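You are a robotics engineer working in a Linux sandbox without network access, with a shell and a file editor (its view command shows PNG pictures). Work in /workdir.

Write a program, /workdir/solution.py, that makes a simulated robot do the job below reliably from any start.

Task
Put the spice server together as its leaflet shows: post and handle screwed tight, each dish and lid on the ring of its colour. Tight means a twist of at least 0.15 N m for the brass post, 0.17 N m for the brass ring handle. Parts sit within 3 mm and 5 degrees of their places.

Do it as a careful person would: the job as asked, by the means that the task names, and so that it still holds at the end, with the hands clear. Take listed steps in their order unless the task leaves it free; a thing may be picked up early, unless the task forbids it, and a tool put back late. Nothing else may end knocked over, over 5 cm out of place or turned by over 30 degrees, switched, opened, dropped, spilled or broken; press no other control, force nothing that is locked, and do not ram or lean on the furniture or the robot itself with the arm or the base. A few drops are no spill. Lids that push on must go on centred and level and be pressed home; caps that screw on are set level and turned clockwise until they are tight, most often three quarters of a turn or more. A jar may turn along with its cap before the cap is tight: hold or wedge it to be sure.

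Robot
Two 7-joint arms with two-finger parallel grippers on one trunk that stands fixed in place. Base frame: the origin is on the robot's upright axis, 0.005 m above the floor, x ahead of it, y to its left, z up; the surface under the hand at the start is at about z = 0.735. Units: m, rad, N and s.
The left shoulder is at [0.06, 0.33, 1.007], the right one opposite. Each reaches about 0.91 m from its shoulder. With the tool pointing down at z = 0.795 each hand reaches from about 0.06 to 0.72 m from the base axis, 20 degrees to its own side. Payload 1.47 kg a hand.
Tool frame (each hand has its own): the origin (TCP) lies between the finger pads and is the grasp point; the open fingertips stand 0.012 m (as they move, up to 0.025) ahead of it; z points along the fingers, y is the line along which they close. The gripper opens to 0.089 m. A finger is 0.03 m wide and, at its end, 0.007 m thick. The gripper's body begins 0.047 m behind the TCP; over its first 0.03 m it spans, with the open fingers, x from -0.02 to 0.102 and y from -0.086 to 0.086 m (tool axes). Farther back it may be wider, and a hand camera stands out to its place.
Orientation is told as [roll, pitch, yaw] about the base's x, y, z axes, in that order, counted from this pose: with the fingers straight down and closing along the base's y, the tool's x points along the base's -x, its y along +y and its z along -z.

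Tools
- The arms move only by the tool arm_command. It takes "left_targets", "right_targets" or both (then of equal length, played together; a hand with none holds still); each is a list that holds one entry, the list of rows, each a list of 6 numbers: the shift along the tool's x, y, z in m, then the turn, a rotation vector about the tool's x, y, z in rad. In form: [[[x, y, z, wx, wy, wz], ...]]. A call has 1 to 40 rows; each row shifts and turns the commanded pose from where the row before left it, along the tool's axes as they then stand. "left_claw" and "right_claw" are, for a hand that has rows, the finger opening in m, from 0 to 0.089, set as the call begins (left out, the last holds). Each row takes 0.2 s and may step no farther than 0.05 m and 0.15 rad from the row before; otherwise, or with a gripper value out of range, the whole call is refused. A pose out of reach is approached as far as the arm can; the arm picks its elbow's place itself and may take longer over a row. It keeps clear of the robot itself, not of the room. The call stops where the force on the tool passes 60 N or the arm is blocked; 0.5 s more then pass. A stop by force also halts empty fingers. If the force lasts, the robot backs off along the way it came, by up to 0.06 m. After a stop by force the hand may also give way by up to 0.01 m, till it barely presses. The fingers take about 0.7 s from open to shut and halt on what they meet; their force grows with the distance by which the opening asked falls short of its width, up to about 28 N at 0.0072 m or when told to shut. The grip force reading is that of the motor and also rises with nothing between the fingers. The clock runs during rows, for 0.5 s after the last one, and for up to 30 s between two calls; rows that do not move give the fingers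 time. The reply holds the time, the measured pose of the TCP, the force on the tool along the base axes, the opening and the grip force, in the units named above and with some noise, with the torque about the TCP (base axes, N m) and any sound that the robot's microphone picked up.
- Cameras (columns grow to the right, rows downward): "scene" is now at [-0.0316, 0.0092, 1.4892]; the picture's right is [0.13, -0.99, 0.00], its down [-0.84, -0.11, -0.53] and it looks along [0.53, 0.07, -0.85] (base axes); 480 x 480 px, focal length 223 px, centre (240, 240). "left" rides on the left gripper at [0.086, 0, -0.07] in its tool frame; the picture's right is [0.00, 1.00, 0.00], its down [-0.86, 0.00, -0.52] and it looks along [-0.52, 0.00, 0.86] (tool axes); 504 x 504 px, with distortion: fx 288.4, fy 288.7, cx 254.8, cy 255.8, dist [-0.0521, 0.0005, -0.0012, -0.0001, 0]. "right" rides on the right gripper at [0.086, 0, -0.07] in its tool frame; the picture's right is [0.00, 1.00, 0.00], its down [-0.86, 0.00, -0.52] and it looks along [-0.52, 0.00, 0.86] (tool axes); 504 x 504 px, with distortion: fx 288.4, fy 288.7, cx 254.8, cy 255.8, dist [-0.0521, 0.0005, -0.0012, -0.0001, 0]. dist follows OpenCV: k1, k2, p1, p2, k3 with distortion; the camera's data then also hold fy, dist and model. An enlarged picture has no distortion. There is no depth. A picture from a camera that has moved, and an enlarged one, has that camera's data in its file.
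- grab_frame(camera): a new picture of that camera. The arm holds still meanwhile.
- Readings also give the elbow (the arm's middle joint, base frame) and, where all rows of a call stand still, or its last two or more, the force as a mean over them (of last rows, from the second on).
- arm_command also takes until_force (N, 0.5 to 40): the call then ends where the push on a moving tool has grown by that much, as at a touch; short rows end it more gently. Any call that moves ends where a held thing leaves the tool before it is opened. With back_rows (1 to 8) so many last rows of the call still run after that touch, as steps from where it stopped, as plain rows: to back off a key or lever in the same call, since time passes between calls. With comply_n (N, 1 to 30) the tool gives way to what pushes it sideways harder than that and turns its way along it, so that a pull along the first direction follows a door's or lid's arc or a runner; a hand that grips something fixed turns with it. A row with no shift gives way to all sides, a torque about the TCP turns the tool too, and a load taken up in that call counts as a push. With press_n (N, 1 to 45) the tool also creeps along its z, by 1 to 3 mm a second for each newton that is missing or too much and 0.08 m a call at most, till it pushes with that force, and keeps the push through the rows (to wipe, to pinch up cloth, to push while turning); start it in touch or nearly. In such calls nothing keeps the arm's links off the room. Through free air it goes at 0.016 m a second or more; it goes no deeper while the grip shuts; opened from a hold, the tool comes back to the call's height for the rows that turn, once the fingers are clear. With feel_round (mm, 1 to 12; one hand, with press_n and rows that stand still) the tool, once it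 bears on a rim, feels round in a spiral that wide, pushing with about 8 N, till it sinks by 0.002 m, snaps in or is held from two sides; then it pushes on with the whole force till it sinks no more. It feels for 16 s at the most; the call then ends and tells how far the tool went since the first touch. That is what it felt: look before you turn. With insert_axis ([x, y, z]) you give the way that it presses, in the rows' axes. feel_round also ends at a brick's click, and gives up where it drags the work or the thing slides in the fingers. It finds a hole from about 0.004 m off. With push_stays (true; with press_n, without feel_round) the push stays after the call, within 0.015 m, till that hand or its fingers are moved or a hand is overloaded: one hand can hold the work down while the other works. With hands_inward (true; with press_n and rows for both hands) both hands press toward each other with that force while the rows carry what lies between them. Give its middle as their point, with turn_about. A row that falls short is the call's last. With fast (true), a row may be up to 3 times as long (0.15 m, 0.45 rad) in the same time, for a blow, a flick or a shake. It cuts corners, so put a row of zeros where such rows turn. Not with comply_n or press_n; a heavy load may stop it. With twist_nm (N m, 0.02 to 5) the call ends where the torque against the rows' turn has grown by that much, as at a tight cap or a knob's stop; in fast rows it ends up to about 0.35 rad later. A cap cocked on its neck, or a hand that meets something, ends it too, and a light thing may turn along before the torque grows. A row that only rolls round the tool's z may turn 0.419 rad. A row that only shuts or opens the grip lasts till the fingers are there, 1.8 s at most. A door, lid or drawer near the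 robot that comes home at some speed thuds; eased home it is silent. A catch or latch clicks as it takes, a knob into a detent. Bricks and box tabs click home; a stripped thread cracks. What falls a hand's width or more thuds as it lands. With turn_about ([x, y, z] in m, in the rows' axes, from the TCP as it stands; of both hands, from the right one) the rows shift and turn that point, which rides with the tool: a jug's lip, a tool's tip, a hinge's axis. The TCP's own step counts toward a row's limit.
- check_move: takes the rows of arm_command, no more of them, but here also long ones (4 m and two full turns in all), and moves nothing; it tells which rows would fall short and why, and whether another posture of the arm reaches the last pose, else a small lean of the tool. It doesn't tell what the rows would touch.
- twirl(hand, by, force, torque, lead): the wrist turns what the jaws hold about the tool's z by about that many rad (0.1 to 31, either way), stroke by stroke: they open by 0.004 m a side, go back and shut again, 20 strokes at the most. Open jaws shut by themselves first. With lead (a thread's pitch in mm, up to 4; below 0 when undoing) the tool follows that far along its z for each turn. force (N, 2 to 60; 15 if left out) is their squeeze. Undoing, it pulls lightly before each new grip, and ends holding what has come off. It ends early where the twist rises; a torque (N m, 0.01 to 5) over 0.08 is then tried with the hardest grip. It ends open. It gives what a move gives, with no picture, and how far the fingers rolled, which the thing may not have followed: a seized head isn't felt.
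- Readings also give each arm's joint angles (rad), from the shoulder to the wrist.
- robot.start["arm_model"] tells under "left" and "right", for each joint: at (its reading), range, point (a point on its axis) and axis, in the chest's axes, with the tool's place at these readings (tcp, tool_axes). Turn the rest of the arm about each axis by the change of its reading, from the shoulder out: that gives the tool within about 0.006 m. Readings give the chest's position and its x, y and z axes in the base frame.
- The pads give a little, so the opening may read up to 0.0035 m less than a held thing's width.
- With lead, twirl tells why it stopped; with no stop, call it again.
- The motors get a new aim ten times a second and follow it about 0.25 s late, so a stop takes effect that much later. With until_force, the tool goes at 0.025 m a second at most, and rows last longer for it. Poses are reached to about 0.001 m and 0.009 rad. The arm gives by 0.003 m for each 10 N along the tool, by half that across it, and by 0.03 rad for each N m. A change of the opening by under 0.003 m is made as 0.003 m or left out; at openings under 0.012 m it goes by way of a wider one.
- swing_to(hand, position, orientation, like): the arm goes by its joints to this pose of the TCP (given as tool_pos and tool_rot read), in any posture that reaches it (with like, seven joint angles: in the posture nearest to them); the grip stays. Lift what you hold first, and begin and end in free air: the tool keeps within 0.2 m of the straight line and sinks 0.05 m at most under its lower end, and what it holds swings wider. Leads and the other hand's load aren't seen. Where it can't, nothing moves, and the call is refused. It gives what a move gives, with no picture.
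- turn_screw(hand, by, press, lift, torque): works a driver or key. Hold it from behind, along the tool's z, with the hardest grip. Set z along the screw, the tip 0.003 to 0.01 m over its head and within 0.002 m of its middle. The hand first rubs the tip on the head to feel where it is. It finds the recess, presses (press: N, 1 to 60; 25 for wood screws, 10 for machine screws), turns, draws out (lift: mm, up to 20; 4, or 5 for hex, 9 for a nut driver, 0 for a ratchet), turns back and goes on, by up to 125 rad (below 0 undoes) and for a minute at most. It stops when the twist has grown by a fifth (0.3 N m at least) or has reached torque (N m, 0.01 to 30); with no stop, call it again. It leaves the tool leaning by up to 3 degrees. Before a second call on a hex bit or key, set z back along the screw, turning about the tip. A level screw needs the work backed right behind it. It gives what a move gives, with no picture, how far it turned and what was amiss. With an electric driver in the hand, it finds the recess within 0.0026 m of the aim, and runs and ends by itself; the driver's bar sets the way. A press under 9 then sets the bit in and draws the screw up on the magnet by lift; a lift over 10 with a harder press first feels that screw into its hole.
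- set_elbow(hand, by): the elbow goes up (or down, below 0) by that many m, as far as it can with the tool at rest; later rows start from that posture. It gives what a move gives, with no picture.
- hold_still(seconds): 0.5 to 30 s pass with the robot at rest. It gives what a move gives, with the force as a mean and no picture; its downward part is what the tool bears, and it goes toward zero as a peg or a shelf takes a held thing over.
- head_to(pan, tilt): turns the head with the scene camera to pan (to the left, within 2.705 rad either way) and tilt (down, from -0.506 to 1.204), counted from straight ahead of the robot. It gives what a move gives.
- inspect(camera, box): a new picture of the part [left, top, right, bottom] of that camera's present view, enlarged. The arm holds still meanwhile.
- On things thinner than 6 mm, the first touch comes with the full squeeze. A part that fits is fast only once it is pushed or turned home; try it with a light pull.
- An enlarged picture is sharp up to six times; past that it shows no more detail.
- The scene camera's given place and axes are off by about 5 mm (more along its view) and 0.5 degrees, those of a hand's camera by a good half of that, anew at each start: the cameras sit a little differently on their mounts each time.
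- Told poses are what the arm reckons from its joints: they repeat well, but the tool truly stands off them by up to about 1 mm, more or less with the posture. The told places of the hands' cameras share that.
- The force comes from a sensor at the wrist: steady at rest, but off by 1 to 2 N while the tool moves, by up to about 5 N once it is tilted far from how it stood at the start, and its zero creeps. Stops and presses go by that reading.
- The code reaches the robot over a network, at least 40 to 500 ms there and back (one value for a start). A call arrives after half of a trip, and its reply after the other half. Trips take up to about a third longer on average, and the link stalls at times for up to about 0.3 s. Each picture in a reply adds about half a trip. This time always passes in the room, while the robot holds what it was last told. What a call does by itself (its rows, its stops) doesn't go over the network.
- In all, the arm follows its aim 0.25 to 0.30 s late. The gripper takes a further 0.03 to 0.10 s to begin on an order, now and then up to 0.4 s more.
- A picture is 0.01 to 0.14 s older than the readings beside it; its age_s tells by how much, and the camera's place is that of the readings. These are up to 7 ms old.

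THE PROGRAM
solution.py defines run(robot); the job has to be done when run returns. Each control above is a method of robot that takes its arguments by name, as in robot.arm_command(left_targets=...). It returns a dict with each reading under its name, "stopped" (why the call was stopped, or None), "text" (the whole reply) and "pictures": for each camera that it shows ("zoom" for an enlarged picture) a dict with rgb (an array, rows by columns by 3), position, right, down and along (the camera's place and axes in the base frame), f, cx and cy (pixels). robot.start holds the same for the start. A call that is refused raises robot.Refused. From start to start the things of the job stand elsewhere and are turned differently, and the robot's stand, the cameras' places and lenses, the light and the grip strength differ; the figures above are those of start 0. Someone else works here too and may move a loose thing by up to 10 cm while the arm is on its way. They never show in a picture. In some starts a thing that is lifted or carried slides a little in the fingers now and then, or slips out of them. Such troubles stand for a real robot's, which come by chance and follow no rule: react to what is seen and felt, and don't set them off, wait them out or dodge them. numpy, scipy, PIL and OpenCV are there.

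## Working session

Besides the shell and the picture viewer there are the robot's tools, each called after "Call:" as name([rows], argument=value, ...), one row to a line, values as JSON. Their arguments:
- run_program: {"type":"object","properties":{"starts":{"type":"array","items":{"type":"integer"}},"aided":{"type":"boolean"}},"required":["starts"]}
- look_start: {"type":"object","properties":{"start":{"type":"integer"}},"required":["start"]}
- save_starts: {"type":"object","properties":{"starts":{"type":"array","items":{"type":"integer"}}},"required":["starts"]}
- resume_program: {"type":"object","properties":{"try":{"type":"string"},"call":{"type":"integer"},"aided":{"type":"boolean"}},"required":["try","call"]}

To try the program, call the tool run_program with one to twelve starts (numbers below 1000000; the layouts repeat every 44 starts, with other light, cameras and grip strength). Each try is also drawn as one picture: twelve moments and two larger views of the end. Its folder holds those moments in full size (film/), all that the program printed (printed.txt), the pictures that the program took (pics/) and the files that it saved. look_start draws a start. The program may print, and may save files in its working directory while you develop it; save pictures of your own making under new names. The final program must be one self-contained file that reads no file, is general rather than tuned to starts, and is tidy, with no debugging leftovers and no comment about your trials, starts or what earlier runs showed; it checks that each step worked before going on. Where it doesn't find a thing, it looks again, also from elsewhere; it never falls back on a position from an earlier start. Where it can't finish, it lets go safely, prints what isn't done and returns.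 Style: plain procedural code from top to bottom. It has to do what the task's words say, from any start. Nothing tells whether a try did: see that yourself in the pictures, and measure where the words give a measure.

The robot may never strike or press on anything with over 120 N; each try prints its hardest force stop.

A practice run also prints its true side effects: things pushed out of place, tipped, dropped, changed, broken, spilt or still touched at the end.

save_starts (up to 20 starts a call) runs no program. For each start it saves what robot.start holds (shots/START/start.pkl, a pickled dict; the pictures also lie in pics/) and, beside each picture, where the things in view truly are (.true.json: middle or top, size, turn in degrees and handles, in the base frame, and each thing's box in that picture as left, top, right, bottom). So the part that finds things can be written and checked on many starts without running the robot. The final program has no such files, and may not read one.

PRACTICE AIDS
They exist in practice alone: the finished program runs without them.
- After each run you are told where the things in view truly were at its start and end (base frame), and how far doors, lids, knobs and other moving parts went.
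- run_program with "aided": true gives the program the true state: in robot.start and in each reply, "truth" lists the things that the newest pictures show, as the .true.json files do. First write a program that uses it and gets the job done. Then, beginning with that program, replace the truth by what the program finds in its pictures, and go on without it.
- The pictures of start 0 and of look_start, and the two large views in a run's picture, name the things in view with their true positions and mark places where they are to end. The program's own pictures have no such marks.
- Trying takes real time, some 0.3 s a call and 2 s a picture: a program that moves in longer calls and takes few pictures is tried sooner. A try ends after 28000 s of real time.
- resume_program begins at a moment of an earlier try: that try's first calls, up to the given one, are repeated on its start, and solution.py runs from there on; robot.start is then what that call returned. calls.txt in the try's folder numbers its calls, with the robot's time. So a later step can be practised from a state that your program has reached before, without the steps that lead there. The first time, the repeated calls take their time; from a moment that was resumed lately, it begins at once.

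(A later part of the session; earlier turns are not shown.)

```bash
cd /workdir; cat src/a_head.py src/b_shapes.py src/e_arm.py
```

```text
"""Puts the spice server together: post, handle, dishes and lids, in the leaflet's order.

Every part is a turned shape. The program fits those shapes to the edges in the hand cameras'
pictures, plans each grip with a model of the arms, and measures every result before it goes on.
"""
from itertools import islice, product

import cv2
import numpy as np
from scipy import ndimage
from scipy.spatial.distance import cdist
from scipy.spatial.transform import Rotation

HANDS = ('left', 'right')
CAMERAS = HANDS + ('scene',)
COLOURS = ('yellow', 'green', 'blue')
ORDER = ('post', 'handle', *(f'{colour} {kind}' for kind in ('dish', 'lid') for colour in COLOURS))
UP = np.array([0.0, 0.0, 1.0])
FINGERS_DOWN = np.diag([-1.0, 1.0, -1.0])
TABLE_MIDDLE = np.array([0.54, 0.08, 0.75])    # where the cameras begin to look
BOARD_THICKNESS = 0.0122
MOST_ATTEMPTS = 8    # at any one part

now = {}      # the robot's latest readings
world = {}    # what has been measured of the place: size of the set, heights, board, leaflet
parts = {}    # name -> part, for everything whose place is known
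mounted = []  # names of the parts that sit in their places on the stand
tight = []    # names of the parts that are screwed tight
chance = np.random.default_rng(1)    # varies a second attempt


class Trouble(Exception):
    """A step did not work."""


# ---------------------------------------------------------------- geometry

def unit(v):
    v = np.asarray(v, float)
    return v / np.maximum(np.linalg.norm(v, axis=-1, keepdims=True), 1e-12)


def length(v):
    return np.linalg.norm(v, axis=-1)


def spin(axis, angle):
    """Rotation matrix, or matrices, about a unit axis."""
    k = np.cross(np.eye(3), axis)
    angle = np.asarray(angle, float)[..., None, None]
    return np.eye(3) + np.sin(angle) * k + (1 - np.cos(angle)) * (k @ k)


def turn_of(vector):
    return Rotation.from_rotvec(vector).as_matrix()


def vector_of(turn):
    return Rotation.from_matrix(turn).as_rotvec()


def heading(angle):
    return np.array([np.cos(angle), np.sin(angle), 0.0])


def bearing(v):
    return np.arctan2(v[1], v[0])


def leaning(toward, tilt):
    """Axes whose z leans from upright toward a bearing; their x stays level."""
    return spin(UP, toward + np.pi / 2) @ spin([1, 0, 0], tilt)


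def tilt_of(part):
    return np.arccos(np.clip(part['R'][2, 2], -1, 1))


def shortest_turn(a, b):
    """The least rotation that takes direction a to direction b."""
    axis = np.cross(a, b)
    return turn_of(unit(axis) * np.arctan2(length(axis), a @ b))


# ---------------------------------------------------------------- the parts' shapes

GRID, RIM = 0.25, 6.0    # cell and border of the shapes' distance tables, mm


def lathe(profile, origin=(0, 0, 0), axes=np.eye(3)):
    """A turned body from corners (radius, height, paint of the next face, shows as a line), in mm."""
    corners = np.array([c[:2] for c in profile], float)
    low = corners[:, 1].min() - RIM
    size = np.ceil((corners.max(0) + [RIM, RIM - low]) / GRID).astype(int)
    cells = np.stack(np.meshgrid(*map(np.arange, size), indexing='ij'), -1) * GRID + [0, low]
    faces = np.diff(corners, axis=0)
    table = np.full(size, np.inf)
    inside = np.zeros(size, bool)
    for a, d in zip(corners, faces):
        along = np.clip((cells - a) @ d / (d @ d), 0, 1)
        table = np.minimum(table, length(cells - a - along[..., None] * d))
        if d[1]:
            spanned = (cells[..., 1] >= a[1]) != (cells[..., 1] >= a[1] + d[1])
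            inside ^= spanned & (cells[..., 0] < a[0] + (cells[..., 1] - a[1]) * d[0] / d[1])
    return dict(corners=corners, normals=unit(faces[:, ::-1] * [1, -1]), low=low,
                table=np.where(inside, -table, table), origin=np.array(origin, float), axes=axes,
                paints=[c[2] for c in profile], lines=[c[3] for c in profile])


def painted(paint, *corners):
    """Profile corners of one paint; a third number marks a corner that shows as a line."""
    return [(c[0], c[1], paint, len(c) > 2) for c in corners]


RING_PLACES = {colour: 64 * heading(-2 * np.pi / 3 * k) for k, colour in enumerate(COLOURS)}
RING = ((0, 20), (23.9, 20, 1), (23.9, 27.9, 1), (21, 28), (19.5, 26.5, 1), (19.4, 20.3, 1), (0, 20.3))
BOW = [(15.8 + 2.9 * np.cos(a), 2.9 * np.sin(a)) for a in np.linspace(0, 2 * np.pi, 13)]
SHAPES = {    # in mm, for a set whose stand is 200 mm across
    'stand': [lathe(painted('cedar', (0, 0), (97, 0), (100, 3.5), (100, 17.5), (98.3, 19.8), (0, 19.8))),
              lathe(painted('brass', (0, 20), (12.9, 20, 1), (12.9, 22.2), (12.1, 23), (4, 23), (4, 32.5),
                            (3, 34, 1), (0, 34)))]
    + [lathe(painted(colour, *RING), RING_PLACES[colour]) for colour in COLOURS],
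    'post': [lathe(painted('brass', (0, 0), (13.9, 0, 1), (13.9, 4), (9, 9), (7.5, 15.7), (5.4, 20.3), (5.4, 65.8),
                           (7.4, 69.5), (13, 75.6), (13, 88.9), (9, 95.4), (8.9, 98.4, 1), (2.8, 98.5), (2.8, 105.8),
                           (1.7, 107.4), (0, 107.4)))],
    'handle': [lathe(painted('brass', (0, 0), (12, 0, 1), (12, 10.5, 1), (6.2, 14.7), (0, 14.7))),
               lathe(painted('brass', *BOW), (0, 0, 30.8), spin([1, 0, 0], np.pi / 2))],
    'dish': [lathe(painted('clay', (0, 0), (18, 0), (19, 0.9, 1)) + painted('glaze', (19, 9.6, 1), (25.3, 14.2))
                   + painted('band', (29.1, 23.2, 1))
                   + painted('glaze', (28.9, 30.8), (28, 32), (26.3, 32), (25.5, 31, 1))
                   + painted('spice', (25.5, 21.2, 1), (0, 21.2)))],
    'lid': [lathe(painted('glaze', (0, 0), (24.3, 0), (25, 4.6), (27.9, 4.6), (29.1, 8.7, 1))
                  + painted('band', (24.1, 14.8, 1))
                  + painted('glaze', (17.1, 24.6), (6.1, 40.7), (8.8, 43.7), (8.8, 52.6), (8, 53.6), (0, 53.6)))]}
HEIGHTS = {'stand': 34, 'post': 107, 'handle': 50, 'dish': 32, 'lid': 54}
# height over the stand's foot at which a part ends up, and at which it first meets its seat
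SEATS = {'post': (23, 34), 'handle': (122, 130.2), 'dish': (20.2, 28), 'lid': (46.4, 52.2)}
THREADS = {'post': (1.25, 0.22), 'handle': (1.0, 0.25)}    # pitch in mm, and the twist to reach in N m


def shape_distance(kind, points):
    """Distance in mm from points in a part's own frame to its surface; below 0 inside."""
    least = np.inf
    for body in SHAPES[kind]:
        local = (points - body['origin']) @ body['axes']
        r, z = np.hypot(local[..., 0], local[..., 1]) / GRID, (local[..., 2] - body['low']) / GRID
        i = np.minimum(r + 0.5, body['table'].shape[0] - 1).astype(int)
        j = np.clip(z + 0.5, 0, body['table'].shape[1] - 1).astype(int)
        beyond = np.maximum(np.hypot(r - i, z - j) - 1, 0)
        least = np.minimum(least, body['table'][i, j] + 0.9 * GRID * beyond)
    return least


def to_world(part, points):
    return part['p'] + world['mm'] * np.asarray(points, float) @ part['R'].T


def to_part(part, points):
    return (points - part['p']) @ part['R'] / world['mm']


def distance_to(part, points):
    return shape_distance(part['kind'], to_part(part, points)) * world['mm']


def rays_hit(kind, points, directions):
    """Which rays, given in a part's own frame, run into it."""
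    hit = np.zeros(len(points), bool)
    live = np.arange(len(points))
    gone = np.full(len(points), 0.5)
    for _ in range(40):
        gap = shape_distance(kind, points[live] + gone[:, None] * directions[live])
        hit[live[gap < 0]] = True
        gone = gone + np.maximum(gap, 0.9)
        more = (gap >= 0) & (gone < 220)
        live, gone = live[more], gone[more]
        if not len(live):
            break
    return hit


def shape_surface(kind):
    """Patches of a part's surface: their middles, their normals scaled by area, and their paints."""
    patches = []
    radial = np.array([heading(a) for a in np.arange(23) * 2 * np.pi / 23])
    for body in SHAPES[kind]:
        for a, b, n, paint in zip(body['corners'], body['corners'][1:], body['normals'], body['paints']):
            count = int(length(b - a) / 5) + 1
            for r, z in a + np.outer(np.arange(count) + 0.5, b - a) / count:
                patches.append((body['origin'] + (r * radial + z * UP) @ body['axes'].T,
                                (n[0] * radial + n[1] * UP) @ body['axes'].T * r * length(b - a) / count,
                                [paint] * len(radial)))
    return map(np.concatenate, zip(*patches))


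def body_edges(body, eye, spacing):
    """Where a turned body shows edges: rows of radius, height, angle, normal, outline?, limb?, face."""
    corners, normals = body['corners'], body['normals']
    reach, toward = np.hypot(eye[0], eye[1]) + 1e-9, bearing(eye)
    found = []
    for i, (a, b, n) in enumerate(zip(corners, corners[1:], normals)):
        count = int(length(b - a) / spacing + 0.7)
        if count and abs(n[0]) > 0.01:
            r, z = (a + np.outer(np.arange(count) + 0.5, b - a) / count).T
            cos = (n[0] * r + n[1] * (z - eye[2])) / (n[0] * reach)
            r, z, angle = r[abs(cos) < 1], z[abs(cos) < 1], np.arccos(cos[abs(cos) < 1])
            found += [np.broadcast_arrays(r, z, toward + s * angle, *n, 1, 1, i) for s in (1, -1)]
        if a[0] > 0:
            angle = np.linspace(0, 2 * np.pi, max(10, int(2 * np.pi * min(a[0], 45) / spacing)), endpoint=False)
            facing = [m[0] * (reach * np.cos(angle - toward) - a[0]) + m[1] * (eye[2] - a[1]) > 0
                      for m in (normals[i - 1], n)]
            outline = facing[0] != facing[1]
            keep = outline | (facing[0] & bool(body['lines'][i]))
            face = np.where(facing[1], i, (i - 1) % len(normals))
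            found.append(np.broadcast_arrays(*a, angle[keep], *unit(normals[i - 1] + n), outline[keep], 0, face[keep]))
    return np.concatenate(found, axis=1)


def shape_edges(kind, eye, spacing=2.0):
    """The edges of a part as seen from an eye, all in the part's own frame."""
    pieces = []
    for body in SHAPES[kind]:
        r, z, angle, out, up, outline, limb, face = body_edges(body, (eye - body['origin']) @ body['axes'], spacing)
        radial = np.stack([np.cos(angle), np.sin(angle), 0 * angle], 1) @ body['axes'].T
        axis = body['axes'][:, 2]
        normal = out[:, None] * radial + up[:, None] * axis
        around = np.cross(axis, radial)
        pieces.append((body['origin'] + r[:, None] * radial + z[:, None] * axis, normal,
                       np.where(limb[:, None] > 0, np.cross(normal, around), around), outline > 0,
                       np.array(body['paints'])[face.astype(int)]))
    point, normal, tangent, outline, paint = map(np.concatenate, zip(*pieces))
    sight = unit(eye - point)
    across = unit(np.cross(tangent, sight))
    across *= np.where(np.sum(across * normal, 1) < 0, -1, 1)[:, None]
    seen = ~rays_hit(kind, point + 0.3 * normal, sight)
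    if kind != 'stand':
        outline &= ~rays_hit(kind, point + 1.0 * across + 20 * sight, -sight)
    return dict(point=point[seen], across=across[seen], outer=outline[seen], paint=paint[seen])


# ---------------------------------------------------------------- the arms' model

arms = {}    # hand -> axes, points and ranges of its joints
JOINT_MARGIN = 0.22
LEAST_BEND = 0.78    # of the elbow; the arm is at full stretch at about half of that
# balls that fill the forearm: their offsets from the wrist along the fourth to sixth joints' axes, and radii
FOREARM = np.array([(80, 280, 0, 48), (65, 220, 0, 48), (20, 170, 0, 52), (0, 110, 0, 48), (0, 55, 45, 48),
                    (0, 0, 65, 46), (0, 0, 0, 58)]) / 1000


def learn_arms(start):
    chest, axes = np.array(start['chest position']), np.array(start['chest axes'])
    for hand in HANDS:
        model = start['arm_model'][hand]
        low, high = np.array(model['range']).T
        arms[hand] = dict(at=np.array(model['at']), low=low + JOINT_MARGIN, high=high - JOINT_MARGIN,
                          point=chest + np.array(model['point']) @ axes, axis=unit(np.array(model['axis']) @ axes),
                          tcp=chest + np.array(model['tcp']) @ axes,
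                          tool=turn_of(vector_of((np.array(model['tool_axes']) @ axes).T)))


def forward(hand, q):
    """Tool places and axes, and the joints' points and axes, for rows of joint angles."""
    arm = arms[hand]
    R, shift = np.tile(np.eye(3), (len(q), 1, 1)), np.zeros((len(q), 3))
    points, axes = [], []
    for j in range(7):
        points.append(R @ arm['point'][j] + shift)
        axes.append(R @ arm['axis'][j])
        R = R @ spin(arm['axis'][j], q[:, j] - arm['at'][j])
        shift = points[-1] - R @ arm['point'][j]
    return R @ arm['tcp'] + shift, R @ arm['tool'], np.stack(points, 1), np.stack(axes, 1)


def inverse(hand, q, p, R, rounds=25, elbow=None, lever=0.3):
    """Joint angles near q for tool poses, and by how much they miss; a turn counts as on a lever.

    With a wish for the third joint, the last one may also go the other way round.
    """
    q = np.array(q, float).reshape(-1, 7)
    for k in range(rounds + 1):
        place, axes, points, hinges = forward(hand, q)
        miss = np.hstack([p - place, lever * vector_of(R @ np.swapaxes(axes, 1, 2))])
        if k == rounds:
            return q, length(miss)
        columns = np.concatenate([np.cross(hinges, place[:, None] - points), lever * hinges], 2)
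        jacobian = np.swapaxes(columns, 1, 2)
        wish = np.zeros(q.shape + (1,))
        searching = elbow is not None and k < rounds - 8
        if searching:
            wish[:, 2, 0] = 0.7 * (elbow - q[:, 2])
        damped = jacobian @ columns + 1e-4 * np.eye(6)
        step = wish + columns @ np.linalg.solve(damped, miss[..., None] - jacobian @ wish)
        q = q + step[..., 0] * np.minimum(1, 0.5 / (abs(step).max(1) + 1e-9))
        roll = (q[:, 6] + np.pi) % (2 * np.pi) - np.pi
        q = np.clip(q, arms[hand]['low'], arms[hand]['high'])
        if searching:
            q[:, 6] = roll


def postures(hand, p, R):
    """For each tool pose the easiest posture and its strain, which is infinite where there is none."""
    arm = arms[hand]
    best, least = np.zeros((len(p), 7)), np.full(len(p), np.inf)
    if not len(p):
        return best, least
    wrist = p - 0.25 * R[:, :, 2] - arm['point'][0]
    seed = np.tile([0, 0, 0, 2.0, 0, 1.1, 0], (len(p), 1))
    seed[:, 0] = bearing(wrist.T) * arm['axis'][0, 2]
    offset = np.swapaxes(forward(hand, seed)[1], 1, 2) @ R
    roll = np.arctan2(offset[:, 1, 0] - offset[:, 0, 1], offset[:, 0, 0] + offset[:, 1, 1])
    seed[:, 6] = roll * roll_sense(hand)
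    for elbow in (0.0, -0.5, 0.5):
        q, miss = inverse(hand, seed, p, R, 26, elbow)
        room = np.minimum(q - arm['low'], arm['high'] - q).min(1)
        strain = (0.3 * abs(q[:, 2]) + 0.15 * q[:, 4] ** 2 + 4 * np.maximum(0, 0.25 - room)
                  + 3 * np.maximum(0, 1.25 - q[:, 3]) + 1.5 * np.maximum(0, 0.3 - q[:, 5]))
        strain[(miss > 3e-4) | (q[:, 3] < LEAST_BEND) | (q[:, 5] < -0.6) | (abs(q[:, 2]) > 1.1)] = np.inf
        better = strain < least
        best[better], least[better] = q[better], strain[better]
    gap = clearance(hand, arm_balls(hand, best))
    return best, np.where(gap > 0.015, least + 10 * np.maximum(0, 0.07 - gap), np.inf)


def roll_sense(hand):
    """1 where the last joint counts along the tool's z, else -1."""
    return np.sign(arms[hand]['axis'][6] @ arms[hand]['tool'][:, 2])


def arm_balls(hand, q):
    """Balls along the arm from its elbow to its wrist."""
    place, axes, points, hinges = forward(hand, q)
    hinges = -roll_sense(hand) * hinges    # the arms mirror each other
    forearm = points[:, 5:6] + FOREARM[:, :3] @ hinges[:, 3:6]
    elbow = points[:, 3:4] + [[0], [0.07]] * hinges[:, 3:4]
    centres = np.concatenate([elbow, forearm, (place - 0.25 * axes[:, :, 2])[:, None]], 1)
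    return np.dstack([centres, np.tile([0.06, 0.055, *FOREARM[:, 3], 0.058], (len(q), 1))])


def on_board(points):
    """How far points lie beyond the board's edges: behind, before, to the left and to the right."""
    board = world['board']
    local = (points - board['p']) @ board['R']
    x, y = local[..., 0], local[..., 1]
    return x - board['half'][0], -x - board['half'][0], y - board['half'][1], -y - board['half'][1]


def apart(balls, others):
    """The least gap, up to 0.2 m, between each set of balls and other balls."""
    gaps = np.full(balls.shape[:-2], 0.2)
    for k in np.ndindex(gaps.shape):
        at = balls[k][:, :3]
        near = others[length(others[:, :3] - np.clip(others[:, :3], at.min(0), at.max(0))) < others[:, 3] + 0.2]
        gaps[k] = (cdist(at, near[:, :3]) - balls[k][:, 3:] - near[:, 3]).min(initial=0.2)
    return gaps


def clearance(hand, balls, skip=(), floor=True):
    """The least gap of each set of balls to the table, the parts, the surroundings and the other arm."""
    at, height = balls[..., :3], balls[..., 2] - world['level']
    gap = np.full(height.shape, 0.2)
    if 'board' in world:
        behind, before, left, right = on_board(at)
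        outside = np.maximum(np.maximum(behind, before), np.maximum(left, right))
        if floor:
            gap = np.minimum(height + BOARD_THICKNESS, np.maximum(height, outside - 0.001))
        clutter = np.maximum(behind - 0.10, np.maximum(left, right) - 0.18)
        gap = np.minimum(gap, np.minimum(np.maximum(-clutter, height - 0.09), 0.32 - left))
    if not world['surveyed']:
        gap = np.minimum(gap, height - 0.07)
    if 'leaflet' in world:
        local = (at - world['leaflet']['p']) @ world['leaflet']['R']
        gap = np.minimum(gap, np.maximum(np.maximum(local[..., 2], abs(local[..., 0]) - 0.28), height - 0.27))
    for name, part in parts.items():
        if name not in skip:
            near = length(at - middle_of(part)) < balls[..., 3] + (0.14 if name == 'stand' else 0.09)
            gap[near] = np.minimum(gap[near], distance_to(part, at[near]))
    other = other_hand(hand)
    theirs = np.vstack([arm_balls(other, joints_of(other)[None])[0], carried(load_balls(other), *pose_of(other))])
    return np.minimum((gap - balls[..., 3]).min(-1), 0.5 * apart(balls, theirs))
```

```bash
cd /workdir; cat src/c_fit.py src/d_hand.py src/g_find.py
```

```text
# ---------------------------------------------------------------- fitting shapes to pictures

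# paint: hue and its tolerance in degrees, least saturation
PAINTS = {'yellow': (40, 15, 0.5), 'green': (126, 48, 0.24), 'blue': (222, 32, 0.23), 'brass': (38, 15, 0.46),
          'clay': (18, 16, 0.35), 'cedar': (18, 15, 0.35), 'paprika': (3, 16, 0.5), 'cumin': (38, 18, 0.35)}
SPICES = {'yellow': 'paprika', 'green': 'cumin', 'blue': 'white'}

BOARD_TINT = np.array([1.01, 1.03, 0.96])    # the grey board's red, green and blue

mounts = {camera: np.zeros(6) for camera in CAMERAS}    # shift and turn of each camera on its mount
gains = {camera: np.ones(3) for camera in CAMERAS}      # its white balance


def make_view(picture, camera, solids):
    """A picture with its camera's place, its colours, and how far each pixel sees before these solids."""
    rgb = np.minimum(picture['rgb'] * gains[camera] / 255, 1).astype(np.float32)
    axes = np.array([picture['right'], picture['down'], picture['along']]).T
    view = dict(camera=camera, told=np.array(picture['position'], float), axes=turn_of(vector_of(axes)),
                f=picture['f'], centre=np.array([picture['cx'], picture['cy']]) - 0.5,
                lab=cv2.cvtColor(rgb, cv2.COLOR_RGB2LAB),
                hsv=cv2.cvtColor(cv2.GaussianBlur(rgb, (0, 0), 0.7), cv2.COLOR_RGB2HSV),
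                range=np.zeros(rgb.shape[:2], np.float32))
    view['range'][2:-2, 2:-2] = 10
    for corners in solids:
        pixels, depth = project(view, corners)
        if depth.min() > 0.01:
            cover = np.full_like(view['range'], 10)
            cv2.fillConvexPoly(cover, cv2.convexHull(np.round(pixels).astype(np.int32)), depth.min())
            view['range'] = np.minimum(view['range'], cover)
    return view


def camera_of(view):
    mount = mounts[view['camera']]
    return view['told'] + view['axes'] @ mount[:3], view['axes'] @ turn_of(mount[3:])


def project(view, points):
    place, axes = camera_of(view)
    local = (points - place) @ axes
    depth = np.maximum(local[..., 2], 0.005)
    return local[..., :2] / depth[..., None] * view['f'] + view['centre'], depth


def pixels_at(image, pixels):
    at = np.clip(pixels + 0.5, 0, np.array(image.shape[1::-1]) - 1).astype(int)
    return image[at[..., 1], at[..., 0]]


def paint_match(hsv, paint):
    """How well colours match a paint, from 0 to 1."""
    if paint == 'white':
        return np.clip((0.4 - hsv[..., 1]) / 0.1, 0, 1)
    hue, tolerance, least = PAINTS[paint]
    off = abs((hsv[..., 0] - hue + 180) % 360 - 180) / tolerance
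    return (np.clip(2.5 - 2 * off, 0, 1) * np.clip(0.5 + (hsv[..., 1] - least) / 0.16, 0, 1)
            * np.clip(hsv[..., 2] * 20 - 0.6, 0, 1))


def paints_match(view, part, pixels, paints):
    """How well each row of pixels shows the paint that the part has there."""
    hsv, colour = pixels_at(view['hsv'], pixels), part.get('colour')
    match = np.zeros(pixels.shape[:-1])
    for paint in np.unique(paints):
        own = {'glaze': [colour], 'band': [colour, 'white'], 'spice': [SPICES.get(colour)]}.get(paint, [paint])
        match[paints == paint] = np.max([share * paint_match(hsv[paints == paint], one)
                                         for share, one in zip((1, 0.5), own)], 0)
    return match


def edges_in_view(part, view, spacing, others=(), slip=0.0):
    """A part's edge points with their pixels and the pixel direction across them."""
    place, axes = camera_of(view)
    edges = shape_edges(part['kind'], to_part(part, place), spacing)
    point = to_world(part, edges['point'])
    pixel, depth = project(view, point + slip)
    normal = unit(project(view, point + slip + 1e-4 * edges['across'] @ part['R'].T)[0] - pixel)
    slant = np.sum(normal * (pixel - view['centre']), 1) / view['f']
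    edges.update(at=point, pixel=pixel, normal=normal, density=view['f'] / depth,
                 gradient=normal @ axes[:, :2].T - slant[:, None] * axes[:, 2])
    seen = in_sight(view, point, others)
    return {key: value[seen] for key, value in edges.items()}, max(1, edges['outer'].sum())


def in_sight(view, points, others):
    """Which points are in the picture, and hidden neither by the robot nor by one of these parts."""
    pixels, depth = project(view, points)
    seen = pixels_at(view['range'], pixels) > depth
    sight = unit(camera_of(view)[0] - points)
    for other in others:
        seen &= ~rays_hit(other['kind'], to_part(other, points + 0.001 * sight), sight @ other['R'])
    return seen


def coat(part, views, others):
    """The share of a part's visible, lit surface that shows its paints."""
    point, area, paint = shape_surface(part['kind'])
    point, area = to_world(part, point), area @ part['R'].T
    matching, total = 0.0, 1e-9
    for view in views:
        pixels = project(view, point)[0]
        shown = np.maximum(0, np.sum(area * unit(camera_of(view)[0] - point), 1))
        shown *= in_sight(view, point, [part, *others])
        shown *= np.clip(12 * pixels_at(view['hsv'], pixels)[:, 2] - 0.7, 0.05, 1)
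        matching += shown @ paints_match(view, part, pixels, paint)
        total += shown.sum()
    return matching / total


def find_edges(view, part, edges, reach):
    """Searches across each model edge for the picture's edge: its offset in m and a weight."""
    density = np.median(edges['density'])
    step = max(reach * density / 10, 0.3)
    gap = max(1, round(1.0 / step))
    inset = max(2, round(max(1.3, 0.0007 * density) / step))
    steps = np.arange(-10 - max(gap, inset), 11 + max(gap, inset))
    line = edges['pixel'][:, None] + edges['normal'][:, None] * (steps * step)[:, None]
    smooth = cv2.GaussianBlur(view['lab'], (0, 0), max(0.6, 0.5 * step))
    colour = cv2.remap(smooth, line.astype(np.float32), None, cv2.INTER_LINEAR, borderMode=cv2.BORDER_REPLICATE)
    at = np.flatnonzero(abs(steps) <= 10)
    strength = length((colour[:, at + gap] - colour[:, at - gap]) * [0.6, 1, 1])
    match = paints_match(view, part, line, edges['paint'])
    belongs = np.where(edges['outer'][:, None], (0.15 + match[:, at - inset]) * (1 - 0.6 * match[:, at + inset]), 0.5)
    before, here, after = strength[:, :-2], strength[:, 1:-1], strength[:, 2:]
    weight = (here >= before) * (here >= after) * here ** 2 / (here ** 2 + 12) * belongs[:, 1:-1]
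    weight *= pixels_at(view['range'], line[:, at[1:-1]]) > view['f'] / edges['density'][:, None]
    best = np.arange(len(line)), np.argmax(weight * here ** 0.3 * np.exp(-(np.arange(-9, 10) / 11) ** 2), 1)
    fine = (after[best] - before[best]) / np.maximum(2 * (2 * here[best] - before[best] - after[best]), 1e-6)
    return (best[1] - 9 + np.clip(fine, -0.5, 0.5)) * step / edges['density'], weight[best]


def slack_of(view, point):
    """The ways in which a view may be off at a point, scaled by how far: most along its line of sight."""
    sight = point - view['told']
    across = view.get('slack', 0.0004 + 0.003 * length(sight) ** 2)
    return across * np.eye(3) + 0.005 * np.outer(sight, unit(sight))


def fit(part, views, reach=0.006, others=(), standing=False, calibrate=False):
    """Moves a part until its edges lie on those in the views; a standing one only slides and turns.

    The share of its outline that does so is its 'score', that of all its edges its 'match'.
    The set's size and height and the cameras' mounts can be fitted along with it.
    """
    part = dict(part)
    slacks = np.reshape([slack_of(view, part['p']) for view in views], (-1, 3, 3))
    errors = np.zeros((len(views), 3, 1))
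    spacing = 3.0 if part['kind'] == 'stand' else 1.6
    freedom = [0.01, 0.01, 0.01 * (calibrate or not standing), 0.1 * (not standing), 0.1 * (not standing), 0.1,
               *np.multiply(calibrate, [0.03] + [0.003, 0.003, 0.005, 0.006, 0.006, 0.006] * 3), *[1] * errors.size]
    stiffness = np.maximum(freedom, 1e-8) ** -2.0
    for _ in range(30):
        pivot, slips = middle_of(part), (slacks @ errors)[..., 0]
        rows, offsets, weights, matches, shares = [], [], [], [], np.zeros((len(views), 2))
        for k, view in enumerate(views):
            edges, total = edges_in_view(part, view, spacing, others, slips[k])
            if edges['outer'].sum() < min(0.2 * total, 25):
                continue
            offset, weight = find_edges(view, part, edges, reach)
            blur = 0.0002 + 0.4 / edges['density']
            matches.append((abs(offset) < 1.6 * blur) * np.minimum(1, weight / 0.25))
            shares[k] = matches[-1][edges['outer']].sum() / total, edges['outer'].sum() / total
            place, axes = camera_of(view)
            gradient, arm = edges['gradient'], edges['at'] - pivot
            row = np.zeros((len(offset), len(freedom)))
            row[:, :7] = np.column_stack([gradient, np.cross(arm, gradient), np.sum(arm * gradient, 1)])
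            i = 7 + 6 * CAMERAS.index(view['camera'])
            row[:, i:i + 6] = -np.hstack([gradient @ axes, np.cross(edges['at'] - place, gradient) @ axes])
            row[:, 25 + 3 * k:28 + 3 * k] = gradient @ slacks[k]
            rows.append(row)
            offsets.append(offset)
            weights.append(weight * (edges['outer'] | (reach < 0.0025)) / (2.5 * blur) ** 2)
        if not rows:
            return dict(part, score=0.0, match=0.0, coat=0.0, seen=0.0, slips=slips, shares=shares[:, 0])
        rows, offsets, weights = map(np.concatenate, (rows, offsets, weights))
        present = np.concatenate([np.zeros(7), *(calibrate * mounts[camera] for camera in CAMERAS), errors.ravel()])
        change = np.zeros(len(present))
        for width in (0.8, 0.5, 0.35, 0.3):
            trust = weights / (1 + ((offsets - rows @ change) / (width * max(reach, 0.0013))) ** 2) ** 2
            change = np.linalg.solve((rows.T * trust) @ rows + np.diag(stiffness),
                                     (rows.T * trust) @ offsets - stiffness * present)
        turn = turn_of(change[3:6])
        if len(SHAPES[part['kind']]) == 1:
            turn = shortest_turn(part['R'][:, 2], turn @ part['R'][:, 2])
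        part['p'] = pivot + change[:3] + turn @ (part['p'] - pivot) * (1 + change[6])
        part['R'] = turn @ part['R']
        errors += change[25:].reshape(errors.shape)
        if calibrate:
            world['mm'] *= 1 + change[6]
            for camera, shift in zip(CAMERAS, change[7:25].reshape(3, 6)):
                mounts[camera] += shift
        settled = abs(rows @ change).max() < 0.15 * reach
        if settled and reach <= 0.001:
            break
        reach = max(0.001, reach * (0.6 if settled else 0.9))
    good, seen = np.sum(shares, 0)
    return dict(part, score=good / seen, match=np.concatenate(matches).mean(), coat=coat(part, views, others),
                seen=seen, slips=(slacks @ errors)[..., 0], shares=shares[:, 0])


def fit_nearby(part, views, reach, others, standing=False):
    """Fits a part where it is thought to be; while that fits badly, also from poses within reach of there."""
    best, middle = fit(part, views, 0.002, others, standing), middle_of(part)
    for jolt in (0, 1, 1, 1, 1, 1, 1, 2, 2, 2):
        if best['match'] > (0.76 if jolt else 0.88):
            break
        shift = 0.4 * reach * jolt * chance.normal(size=3) * [1, 1, not standing]
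        turn = turn_of(0.08 * jolt * chance.normal(size=3) * (not standing))
        found = fit(dict(part, p=middle + shift + turn @ (part['p'] - middle), R=turn @ part['R']),
                    views, reach, others, standing)
        if found['match'] + found['score'] > best['match'] + best['score'] + 0.04 * jolt:
            best = found
    return best


def looks_right(part):
    return part['score'] > 0.35 and part['match'] * (0.4 + part['coat']) > (0.78 if part['kind'] in THREADS else 0.5)


def middle_of(part):
    return to_world(part, [0, 0, HEIGHTS[part['kind']] / 2])


# ---------------------------------------------------------------- the hand's shape

CAMERA_PLACE = np.array([0.086, 0.0, -0.07])
CAMERA_AXES = np.array([[0, 1, 0], [-0.8562, 0, -0.5167], [-0.5167, 0, 0.8562]]).T
WIDEST = 0.089
PALM = (-0.024, -0.05, -0.06), (0.024, 0.05, -0.0465)


def fingertip(width):
    """How far the fingertips stand ahead of the TCP at an opening."""
    return np.sqrt(0.042 ** 2 - (width / 2 - 0.014) ** 2) - 0.017


def finger_boxes(width):
    """Boxes, in the tool frame, round the pads, their backs, the links behind them and the palm."""
    tip, y = fingertip(width), width / 2
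    one = [((-0.015, y, tip - 0.040), (0.015, y + 0.007, tip)),
           ((-0.008, y + 0.007, tip - 0.040), (0.008, y + 0.016, tip - 0.009)),
           ((-0.013, y + 0.003, tip - 0.070), (0.013, y + 0.021, tip - 0.040)),
           ((-0.009, y + 0.021, tip - 0.080), (0.009, y + 0.036, tip - 0.052)),
           ((-0.007, y + 0.036, tip - 0.090), (0.007, 0.058 + 0.68 * y, tip - 0.066))]
    return one + [((a[0], -b[1], a[2]), (b[0], -a[1], b[2])) for a, b in one] + [PALM]


def lattice(xs, ys, zs, radius):
    return np.stack(np.meshgrid(xs, ys, zs, [radius]), -1).reshape(-1, 4)


def hand_balls(width):
    """Balls (x, y, z, radius) in the tool frame that fill the hand at an opening."""
    tip, y = 1000 * fingertip(width), 500 * width
    finger = np.vstack([lattice(np.linspace(-15, 15, 5), [y, y + 7], tip - np.array([0, 7, 15, 26, 38]), 0),
                        lattice([-4, 4], [y + 11], tip - np.array([13, 23, 33]), 5),
                        lattice([-6, 6], [y + 13], [tip - 45], 9), lattice([-6, 6], [0.6 * y + 17], [tip - 59], 9),
                        lattice([0], [y + 27], [tip - 61], 11), lattice([0], [49 + 0.68 * y], [-33 - 0.8 * y], 10)])
    body = np.vstack([lattice([-13, 13], np.linspace(-40, 40, 6), [-60], 14),
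                      lattice([-14, 14], np.linspace(-35, 35, 4), [-82, -104, -126], 20),
                      lattice([0], [-12, 12], [-148, -172], 40), lattice([0], [0], [-205, -240], 42),
                      lattice([-44], [-10, 10], [-93, -112], 17),
                      [(95, 0, -85, 22), (72, 0, -103, 10), (55, 0, -114, 10)]])
    return np.vstack([finger, finger * [1, -1, 1, 1], body]) / 1000


def part_balls(kind):
    """Balls, in a part's own frame and in m, that trace its outside."""
    balls = []
    for body in SHAPES[kind]:
        for r, z in body['corners'][1:-1]:
            balls += [body['origin'] + body['axes'] @ (r * heading(a) + z * UP) for a in np.arange(8) * np.pi / 4]
    if kind == 'post':
        balls += [z * UP for z in range(28, 66, 8)]
    return np.column_stack([np.array(balls) * world['mm'], np.zeros(len(balls))])


def carried(balls, p, R):
    """Balls given in a frame, put at one or many poses of that frame."""
    centres = p[..., None, :] + balls[:, :3] @ np.swapaxes(R, -1, -2)
    return np.concatenate([centres, np.broadcast_to(balls[:, 3:], centres.shape[:-1] + (1,))], -1)


# ---------------------------------------------------------------- finding the stand, the board and the leaflet

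def table_grid(height, cell):
    """Points that cover the table at a height."""
    return np.stack(np.meshgrid(np.arange(0.15, 0.95, cell), np.arange(-0.5, 0.65, cell), [height],
                                indexing='ij'), -1)[:, :, 0]


def seen_at(views, images, points):
    """The mean of what the views' images show at points in the room."""
    total, count = 0, 0
    for view, image in zip(views, images):
        pixels, depth = project(view, points)
        free = pixels_at(view['range'], pixels) > depth
        total, count = total + (pixels_at(image, pixels).T * free.T).T, count + free
    return (total.T / np.maximum(count, 1).T).T


def guess_stand(views):
    """Where a cedar disc with a ring of each colour shows best."""
    cell = 0.004
    grid = table_grid(world['level'] + 0.022, cell)
    shown = {paint: seen_at(views, [paint_match(view['hsv'], paint) for view in views], grid)
             for paint in COLOURS + ('cedar',)}
    wood = ndimage.gaussian_filter(shown['cedar'], 0.045 / cell)
    rings = {colour: ndimage.gaussian_filter(shown[colour], 0.012 / cell) for colour in COLOURS}
    yaws = np.arange(60) * np.pi / 30
    scores = np.array([(wood + 0.1) * np.prod([
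        0.1 + ndimage.shift(rings[colour], -(spin(UP, yaw) @ place)[:2] * world['mm'] / cell, order=0)
        for colour, place in RING_PLACES.items()], 0) for yaw in yaws])
    k, i, j = np.unravel_index(np.argmax(scores), scores.shape)
    return dict(kind='stand', p=grid[i, j] - 0.022 * UP, R=spin(UP, yaws[k]))


def board_colour(view):
    """The colour of the surface round the stand."""
    samples = parts['stand']['p'] + 0.125 * np.array([heading(a) for a in np.linspace(1.6, 4.7, 200)])
    return np.median(pixels_at(view['lab'], project(view, samples)[0]), 0)


def balance_colours(views):
    for view in views:
        rgb = cv2.cvtColor(board_colour(view)[None, None], cv2.COLOR_LAB2RGB)[0, 0]
        gains[view['camera']] *= np.clip(BOARD_TINT * rgb.mean() / rgb, 0.88, 1.12)


def first_line(distances, sharpness):
    """How far off the nearest straight line of sharp change runs, and how clearly."""
    bins = np.arange(0.03, 0.42, 0.002)
    total, count = (np.histogram(distances, bins, weights=weights)[0] for weights in (sharpness, None))
    profile = ndimage.gaussian_filter1d(total / (count + 100), 0.7)
    profile -= ndimage.median_filter(profile, 15)
    k = np.argmax((profile == ndimage.maximum_filter1d(profile, 5)) & (profile > 0.5 * profile.max()))
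    return bins[k] + 0.001, profile[k]


def measure_board(views):
    """The board's rectangle, from the nearest straight edge on each side of the stand."""
    centre, changes = parts['stand']['p'], []
    for view in views:
        lab = cv2.GaussianBlur(view['lab'], (0, 0), 1.2)
        change = length(np.hypot(*np.gradient(lab, axis=(0, 1))) * [1, 2, 2]) / (lab[..., 0] + 10)
        changes.append(np.tanh(change / 0.09) ** 2)
    grid = table_grid(world['level'], 0.002).reshape(-1, 3)
    grid = grid[(length(grid - centre) > 0.125) & (length(grid - centre) < 0.46)]
    sharpness = seen_at(views, changes, grid)
    most = -np.inf
    for R in spin(UP, np.radians(np.arange(-25, 25, 0.5))):
        x, y, _ = ((grid - centre) @ R).T
        across, along = abs(y) < 0.21, abs(x + 0.06) < 0.13
        (far, near, left, right), clear = zip(*(first_line(side[band], sharpness[band]) for side, band in
                                                ((x, across), (-x, across), (y, along), (-y, along))))
        if sum(clear) > most:
            most = sum(clear)
            world['board'] = dict(p=centre + R @ [(far - near) / 2, (left - right) / 2, 0], R=R,
                                  half=np.array([far + near, left + right]) / 2 + 0.0005)


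def measure_leaflet(views):
    """The leaning plane behind the board on which the cameras agree about what they see."""
    board = world['board']
    patch = lattice(np.linspace(-0.14, 0.14, 57), np.linspace(0.01, 0.13, 25), [0], 0)[:, :3]
    lights = [np.subtract(*(cv2.GaussianBlur(view['lab'][..., 0], (0, 0), s) for s in (1.2, 6))) for view in views]
    most = -np.inf
    for yaw in bearing(board['R'][:, 0]) + np.radians(np.arange(-14, 15, 1.5)):
        R = leaning(yaw + np.pi, np.radians(70))
        feet = board['p'] + np.outer(board['half'][0] + np.arange(0.03, 0.2, 0.002), board['R'][:, 0])
        shown = np.array([seen_at([view], [light], feet[:, None] + patch @ R.T) for view, light in zip(views, lights)])
        agreement = length(unit(shown - shown.mean(-1, keepdims=True)).sum(0))
        if agreement.max() > most:
            most = agreement.max()
            world['leaflet'] = dict(p=feet[np.argmax(agreement)], R=R)
```

```bash
cd /workdir; cat src/h_search.py src/i_look.py
```

```text
# ---------------------------------------------------------------- finding the loose parts

# kind: height in mm of its thickest place, and the tilts in degrees at which it can come to rest
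RESTS = {'post': (83, (90, 83, 97, 0)), 'handle': (12, (104, 88, 118, 0)),
         'dish': (22, (0, 25, 64, 95, 180)), 'lid': (18, (0, 20, 115))}
SURE = 0.48    # a part that looks this much like itself needs no further search


def new_part(name, p, R):
    colour, _, kind = name.rpartition(' ')
    return dict(kind=kind, colour=colour, p=p, R=R)


def others_of(name, part, within=0.12):
    """The known parts that are near enough to hide some of this one."""
    return [other for key, other in parts.items() if key != name and distance_to(other, middle_of(part)) < within]


def by_eye(views):
    """The views, grouped by where they were taken from."""
    groups = {}
    for view in views:
        groups.setdefault(next((key for key in groups if length(view['told'] - key) < 0.01), tuple(view['told'])),
                          []).append(view)
    return list(groups.values())


def border(view, point):
    """How far a point lies inside a view, in m."""
    pixel, depth = project(view, point)
    return min(*pixel, *(view['range'].shape[::-1] - pixel)) * depth / view['f']


def best_views(views, point):
    """From each eye, the view that holds a point best."""
    best = [max(group, key=lambda view: (min(round(border(view, point), 2), 0.05), view['f']))
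            for group in by_eye(views)]
    return [view for view in best if border(view, point) > 0.01]


def unlike_table(view):
    """How much each pixel differs from the table top's colour, from 0 to 1."""
    board = world['board']
    beside = lattice(np.linspace(-1, 0.6, 20), [-1.5, -1.35, -1.2, 1.2, 1.35, 1.5], [0], 0)[:, :3]
    beside = board['p'] + beside * [*board['half'], 0] @ board['R'].T
    samples = pixels_at(view['hsv'], project(view, beside)[0])[in_sight(view, beside, ())]
    if len(samples) < 15:
        return 1.0
    hue, saturation, _ = np.median(samples, 0)
    return np.clip(np.hypot((view['hsv'][..., 0] - hue) / 4, (view['hsv'][..., 1] - saturation) / 0.1) - 1, 0, 1)


def paint_spots(views, paint):
    """Places on the table where several views show a paint, the clearest first."""
    grid = np.stack([table_grid(world['level'] + rise, 0.004) for rise in np.arange(-0.004, 0.07, 0.008)], 2)
    shown = [0.2 + seen_at(group, [paint_match(view['hsv'], paint) * unlike_table(view) - 0.2 for view in group], grid)
             for group in by_eye(views)]
    shown = ndimage.gaussian_filter(np.mean(shown, 0) ** 3, (2, 2, 0.7), mode='nearest')
    peaks = (shown == ndimage.maximum_filter(shown, (11, 11, 11))) & (shown > 0.012)
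    spots = grid[peaks]
    outside = np.max(on_board(spots), 0)
    merit = (shown / (0.1 + ndimage.uniform_filter(shown, (30, 30, 1))))[peaks]
    merit /= 1 + (np.maximum(outside, 0) / 0.1) ** 2
    merit *= np.where(distance_to(parts['stand'], spots) < 0.008, 0.3, 1)
    local = (spots - world['leaflet']['p']) @ world['leaflet']['R']
    open_table = ((local[:, 2] > 0.012) | (abs(local[:, 0]) > 0.25)) & (outside < 0.2)
    return list(spots[open_table][np.argsort(-merit[open_table])])


def likeness(part, views, shifts):
    """For each shift of a part, how well its outline divides its paint from other colours."""
    total = np.zeros(len(shifts))
    for view in views:
        edges, count = edges_in_view(part, view, 4.5)
        edges = {key: value[edges['outer']] for key, value in edges.items()}
        moved = project(view, middle_of(part) + shifts)[0] - project(view, middle_of(part))[0]
        step = 0.002 * edges['normal'] * edges['density'][:, None]
        inner, outer = ((edges['pixel'] + side * step)[:, None] + moved for side in (-1, 1))
        contrast = length(pixels_at(view['lab'], inner) - pixels_at(view['lab'], outer))
        inside, outside = (paints_match(view, part, pixels, edges['paint']) for pixels in (inner, outer))
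        total += np.sum(np.minimum(contrast / 15, 1) * inside * (1 - 0.6 * outside), 0) / count
    return total / max(len(views), 1)


def guesses(name, views, spot, tilt):
    """The likeliest poses of a part that rests at a tilt with its thickest place near a spot."""
    rises = np.linspace(-BOARD_THICKNESS, 0, 3)
    if length((spot - parts['stand']['p'])[:2]) < 0.125:
        rises = np.append(np.arange(0, 0.04, 0.005), seat_of(name)[0][2] - world['level'] + np.array([0, 0.005]))
    shifts = lattice(*[0.003 * np.arange(-10, 11) if 'dish' in name else 0.003 * np.arange(-7, 8)] * 2, rises, 0)[:, :3]
    found = []
    count = 24 if name == 'handle' else 1 if tilt in (0, 180) else 48 if name == 'post' else 12
    for toward in np.arange(count) * 2 * np.pi / count:
        part = new_part(name, np.zeros(3), leaning(toward, np.radians(tilt)))
        part['p'] = spot - to_world(part, RESTS[part['kind']][0] * UP)
        part['p'][2] += world['level'] - outside_of(part)[:, 2].min()
        scores = likeness(part, views, shifts)
        found.append(dict(part, p=part['p'] + shifts[np.argmax(scores)], score=scores.max()))
    return [part for part in sorted(found, key=lambda part: -part['score'])[:2] if part['score'] > 0.25]


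def outside_of(part):
    return carried(part_balls(part['kind']), part['p'], part['R'])[:, :3]


def could_rest(part):
    """Whether a part lies on something, without being sunk into it."""
    points = outside_of(part)
    height = points[:, 2].min() - world['level']
    gap = min(distance_to(other, points).min() for other in parts.values())
    return height > -BOARD_THICKNESS - 0.006 and gap > -0.004 and (height < 0.006 or gap < 0.009)


def sureness(part, views):
    """How much a fitted part looks like itself, from 0 to 1. Plain brass says less than a glaze does."""
    outline = np.sqrt(part['score'] * likeness(part, views, np.zeros((1, 3)))[0])
    return outline * part['coat'] * min(1, part['seen'] / 1.5) * (1 if part['colour'] else 0.82)


def look_closer(robot, name, part, views):
    """Fits a part again in enlarged pictures, which join the views."""
    middle = middle_of(part)
    if all(length(view.get('close_on', 0) - middle) > 0.02 for view in views):
        views += [dict(look(robot, camera, middle, 0.08), close_on=middle) for camera in CAMERAS]
    near = best_views(views, middle)
    end_for_end = dict(part, p=to_world(part, 90 * UP), R=part['R'] * [1, -1, -1])
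    poses = [part, end_for_end] if name == 'post' else [part]
    found = max((fit_nearby(pose, near, 0.005, others_of(name, part)) for pose in poses), key=lambda one: one['match'])
    print('    closer', name, np.round(middle_of(found) * 1e3), round(np.degrees(tilt_of(found))), *np.round([part['sure'], sureness(found, near), found['score'], found['match'], found['coat'], found['seen']], 2), could_rest(found), near[-1]['id'])
    return dict(found, sure=sureness(found, near) * could_rest(found))


def search(robot, name, views, spots):
    """The best fit of a part in its seat, or at any of the spots that no other loose part takes up."""
    best = dict(sure=0.0)
    free = [spot for spot in spots if all(distance_to(parts[key], spot) > 0.01 for key in parts if key != 'stand')]
    for tilt, spot in [(0, seat_of(name)[0]), *product(RESTS[name.split()[-1]][1], free[:10])]:
        near = best_views(views, spot)
        for guess in guesses(name, near, spot, tilt):
            found = fit(guess, near, 0.006, others_of(name, guess), tilt == 0)
            found['sure'] = sureness(found, near) * could_rest(found)
            if found['sure'] > 0.4 * SURE:
                best = max(best, look_closer(robot, name, found, views), key=lambda part: part['sure'])
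        if best['sure'] > SURE:
            break
    return best


def find_parts(robot, names, views):
    """Fits each of these parts where it was, and searches the table for those that are not there."""
    for name in [name for name in names if name in parts]:
        part = parts[name]
        near = best_views(views, middle_of(part))
        parts[name] = found = fit_nearby(part, near, 0.005, others_of(name, part))
        found['sure'] = max(sureness(found, near), SURE * in_place(name) * looks_right(found))
        if found['sure'] < 0.7 * SURE or length(found['p'] - part['p']) > 0.005:
            del parts[name]
    spots = {}
    for name in sorted(set(names) - set(parts), key=lambda name: (' ' not in name, name)):
        paints = ['paprika', 'yellow'] if name == 'yellow dish' else name.split()[:-1] or ['brass']
        spots.update({paint: paint_spots(views, paint) for paint in paints if paint not in spots})
        found = search(robot, name, views, spots[paints[0]][:3 * len(paints) - 3] + spots[paints[-1]])
        if found['sure'] > 0.6 * SURE:
            parts[name] = found


# ---------------------------------------------------------------- looking

def halves():
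    """The middles of the work place's left and right halves."""
    board = world.get('board', dict(p=TABLE_MIDDLE, R=np.eye(3)))
    return [board['p'] + board['R'] @ [0.02, side * 0.17, 0] for side in (1, -1)]


def near_views(robot):
    """Pictures of the table from nearer by and from other sides. Something is amiss, so the hands stay high."""
    views, surveyed = [], world['surveyed']
    world['surveyed'] = False
    for hand, half in zip(HANDS, halves()):
        for shift in (-0.1, 0.12) * (hand not in held):
            target = half + [shift, 0, 0]
            q, _, cost = viewpoints(hand, target, 0.24)
            if len(q):
                travel(robot, hand, q[np.argmin(cost + chance.random(len(q)))])
                settle(robot)
                views.append(look(robot, hand, target, 0.3))
        park(robot, hand)
    world['surveyed'] = surveyed
    return views


def riders(stand):
    """The mounted parts, as they stand with the stand at this pose."""
    moved = {}
    for name, part in parts.items():
        if name in mounted:
            turn = stand['R'] @ parts['stand']['R'].T
            moved[name] = dict(part, p=stand['p'] + turn @ (part['p'] - parts['stand']['p']), R=turn @ part['R'])
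    return moved


def move_stand(stand):
    parts.update(riders(stand), stand=stand)


def fit_stand(views, reach, calibrate):
    """Fits the stand where it was, else where it shows best."""
    found = dict(score=0.0)
    if 'stand' in parts:
        found = fit(parts['stand'], views, reach, riders(parts['stand']).values(), True, calibrate)
    if found['score'] > 0.5:
        return found
    guess = guess_stand(views)
    return max(found, fit(guess, views, 0.015, riders(guess).values(), True, calibrate), key=lambda one: one['score'])


def locate_stand(robot, views, reach, calibrate=False):
    """Finds the stand in these views, or with more of them from elsewhere; what is built on it goes along."""
    found = fit_stand(views, reach, calibrate)
    if found['score'] < 0.35:
        found = fit_stand(views + near_views(robot), reach, calibrate)
    if found['score'] < 0.35:
        raise Trouble('the stand is not to be seen')
    move_stand(found)
    if calibrate:
        world['level'] = found['p'][2]


def close_views(robot, hand):
    """Pictures of the stand from two directions, each also with the hand rolled half round."""
    views, before = [], np.zeros(3)
    target = middle_of(parts['stand'])
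    for distance in (0.23, 0.13):
        q, R, cost = viewpoints(hand, target, distance)
        rolled = q.copy()
        rolled[:, 6] -= np.pi * np.sign(q[:, 6])
        order = np.argsort(cost + 3 * R[:, :, 2] @ before + 0.5 * abs(abs(q[:, 6]) - np.pi / 2))
        for k in order:
            if abs(rolled[k, 6]) < 2.7 and leg_clearance(hand, q[k], rolled[k]).min() > 0.025:
                for posture in sorted((q[k], rolled[k]), key=lambda posture: abs(posture - joints_of(hand))[6]):
                    travel(robot, hand, posture)
                    settle(robot)
                    views.append(look(robot, hand, target, 0.135))
                before = R[k, :, 2]
                break
    return views


def get_bearings(robot):
    """Finds the stand, and measures on it the set's size and how the cameras sit on their mounts."""
    world['mm'] = 0.001
    park_both(robot)
    settle(robot)
    wide = [look(robot, camera, TABLE_MIDDLE + [0.07, 0, 0], 0.4) for camera in CAMERAS]
    locate_stand(robot, wide, 0.015, calibrate=True)
    balance_colours(wide)
    measure_board(wide)
    measure_leaflet(wide)
    views = list(wide)
    for hand in HANDS:
        views += close_views(robot, hand)
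        park(robot, hand)
    locate_stand(robot, views, 0.012, calibrate=True)
    measure_board(wide)
    measure_leaflet(wide)
    world['calibrated'] = True


def stand_views(robot):
    return [look(robot, camera, middle_of(parts['stand']) + 0.04 * UP, 0.15) for camera in CAMERAS]


def survey(robot, doubted=None):
    """Draws both arms back and finds every part anew; one that is missing or doubted is looked for from nearer by."""
    park_both(robot)
    settle(robot)
    views = [look(robot, camera, half, 0.28) for camera in CAMERAS for half in halves()]
    locate_stand(robot, views, 0.006)
    if mounted:
        views += stand_views(robot)
    fixed = tight + [base_of(name) for name in ORDER if name in parts and base_of(name) in mounted
                     and length(parts[name]['p'] - seat_of(name)[0]) < 0.02]
    names = [name for name in ORDER if name not in fixed + names_held()]
    find_parts(robot, names, views)
    if doubted in names and not in_place(doubted):
        parts.pop(doubted, None)
    if any(name not in parts or parts[name]['sure'] < 0.7 * SURE for name in names):
        find_parts(robot, names, views + near_views(robot))
    measure_board(views[:2 * len(CAMERAS)])
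    world['surveyed'] = True
    mounted[:] = [name for name in ORDER if name in fixed or in_place(name)]


def seat_of(name):
    """Where a part's foot belongs, and how far above that it first meets its seat."""
    colour, _, kind = name.rpartition(' ')
    seat, entry = SEATS[kind]
    return to_world(parts['stand'], RING_PLACES.get(colour, 0) + seat * UP), (entry - seat) * world['mm']


def base_of(name):
    """The part that this one goes on."""
    return 'post' if name == 'handle' else name.replace('lid', 'dish') if 'lid' in name else 'stand'


def in_place(name):
    """Whether a part sits in its seat; one with a thread may still stand high."""
    if name not in parts:
        return False
    seat, entry = seat_of(name)
    off = parts[name]['p'] - seat
    highest = entry - 0.001 if name in THREADS else 0.002
    return length(off[:2]) < 0.0027 and -0.003 < off[2] < highest and tilt_of(parts[name]) < np.radians(4)


def refit(name, part, views, reach, standing=False, before=()):
    found = fit_nearby(part, views, reach, others_of(name, part) + list(before), standing)
    print('    refit', name, *np.round([found[k] for k in ('score', 'match', 'coat', 'seen')], 2), np.round(1e3 * (found['p'] - part['p']), 1), round(np.degrees(length(vector_of(found['R'] @ part['R'].T))), 1), views[-1]['id'])
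    if not looks_right(found):
        raise Trouble(f'the {name} is not where it was')
    return found
```

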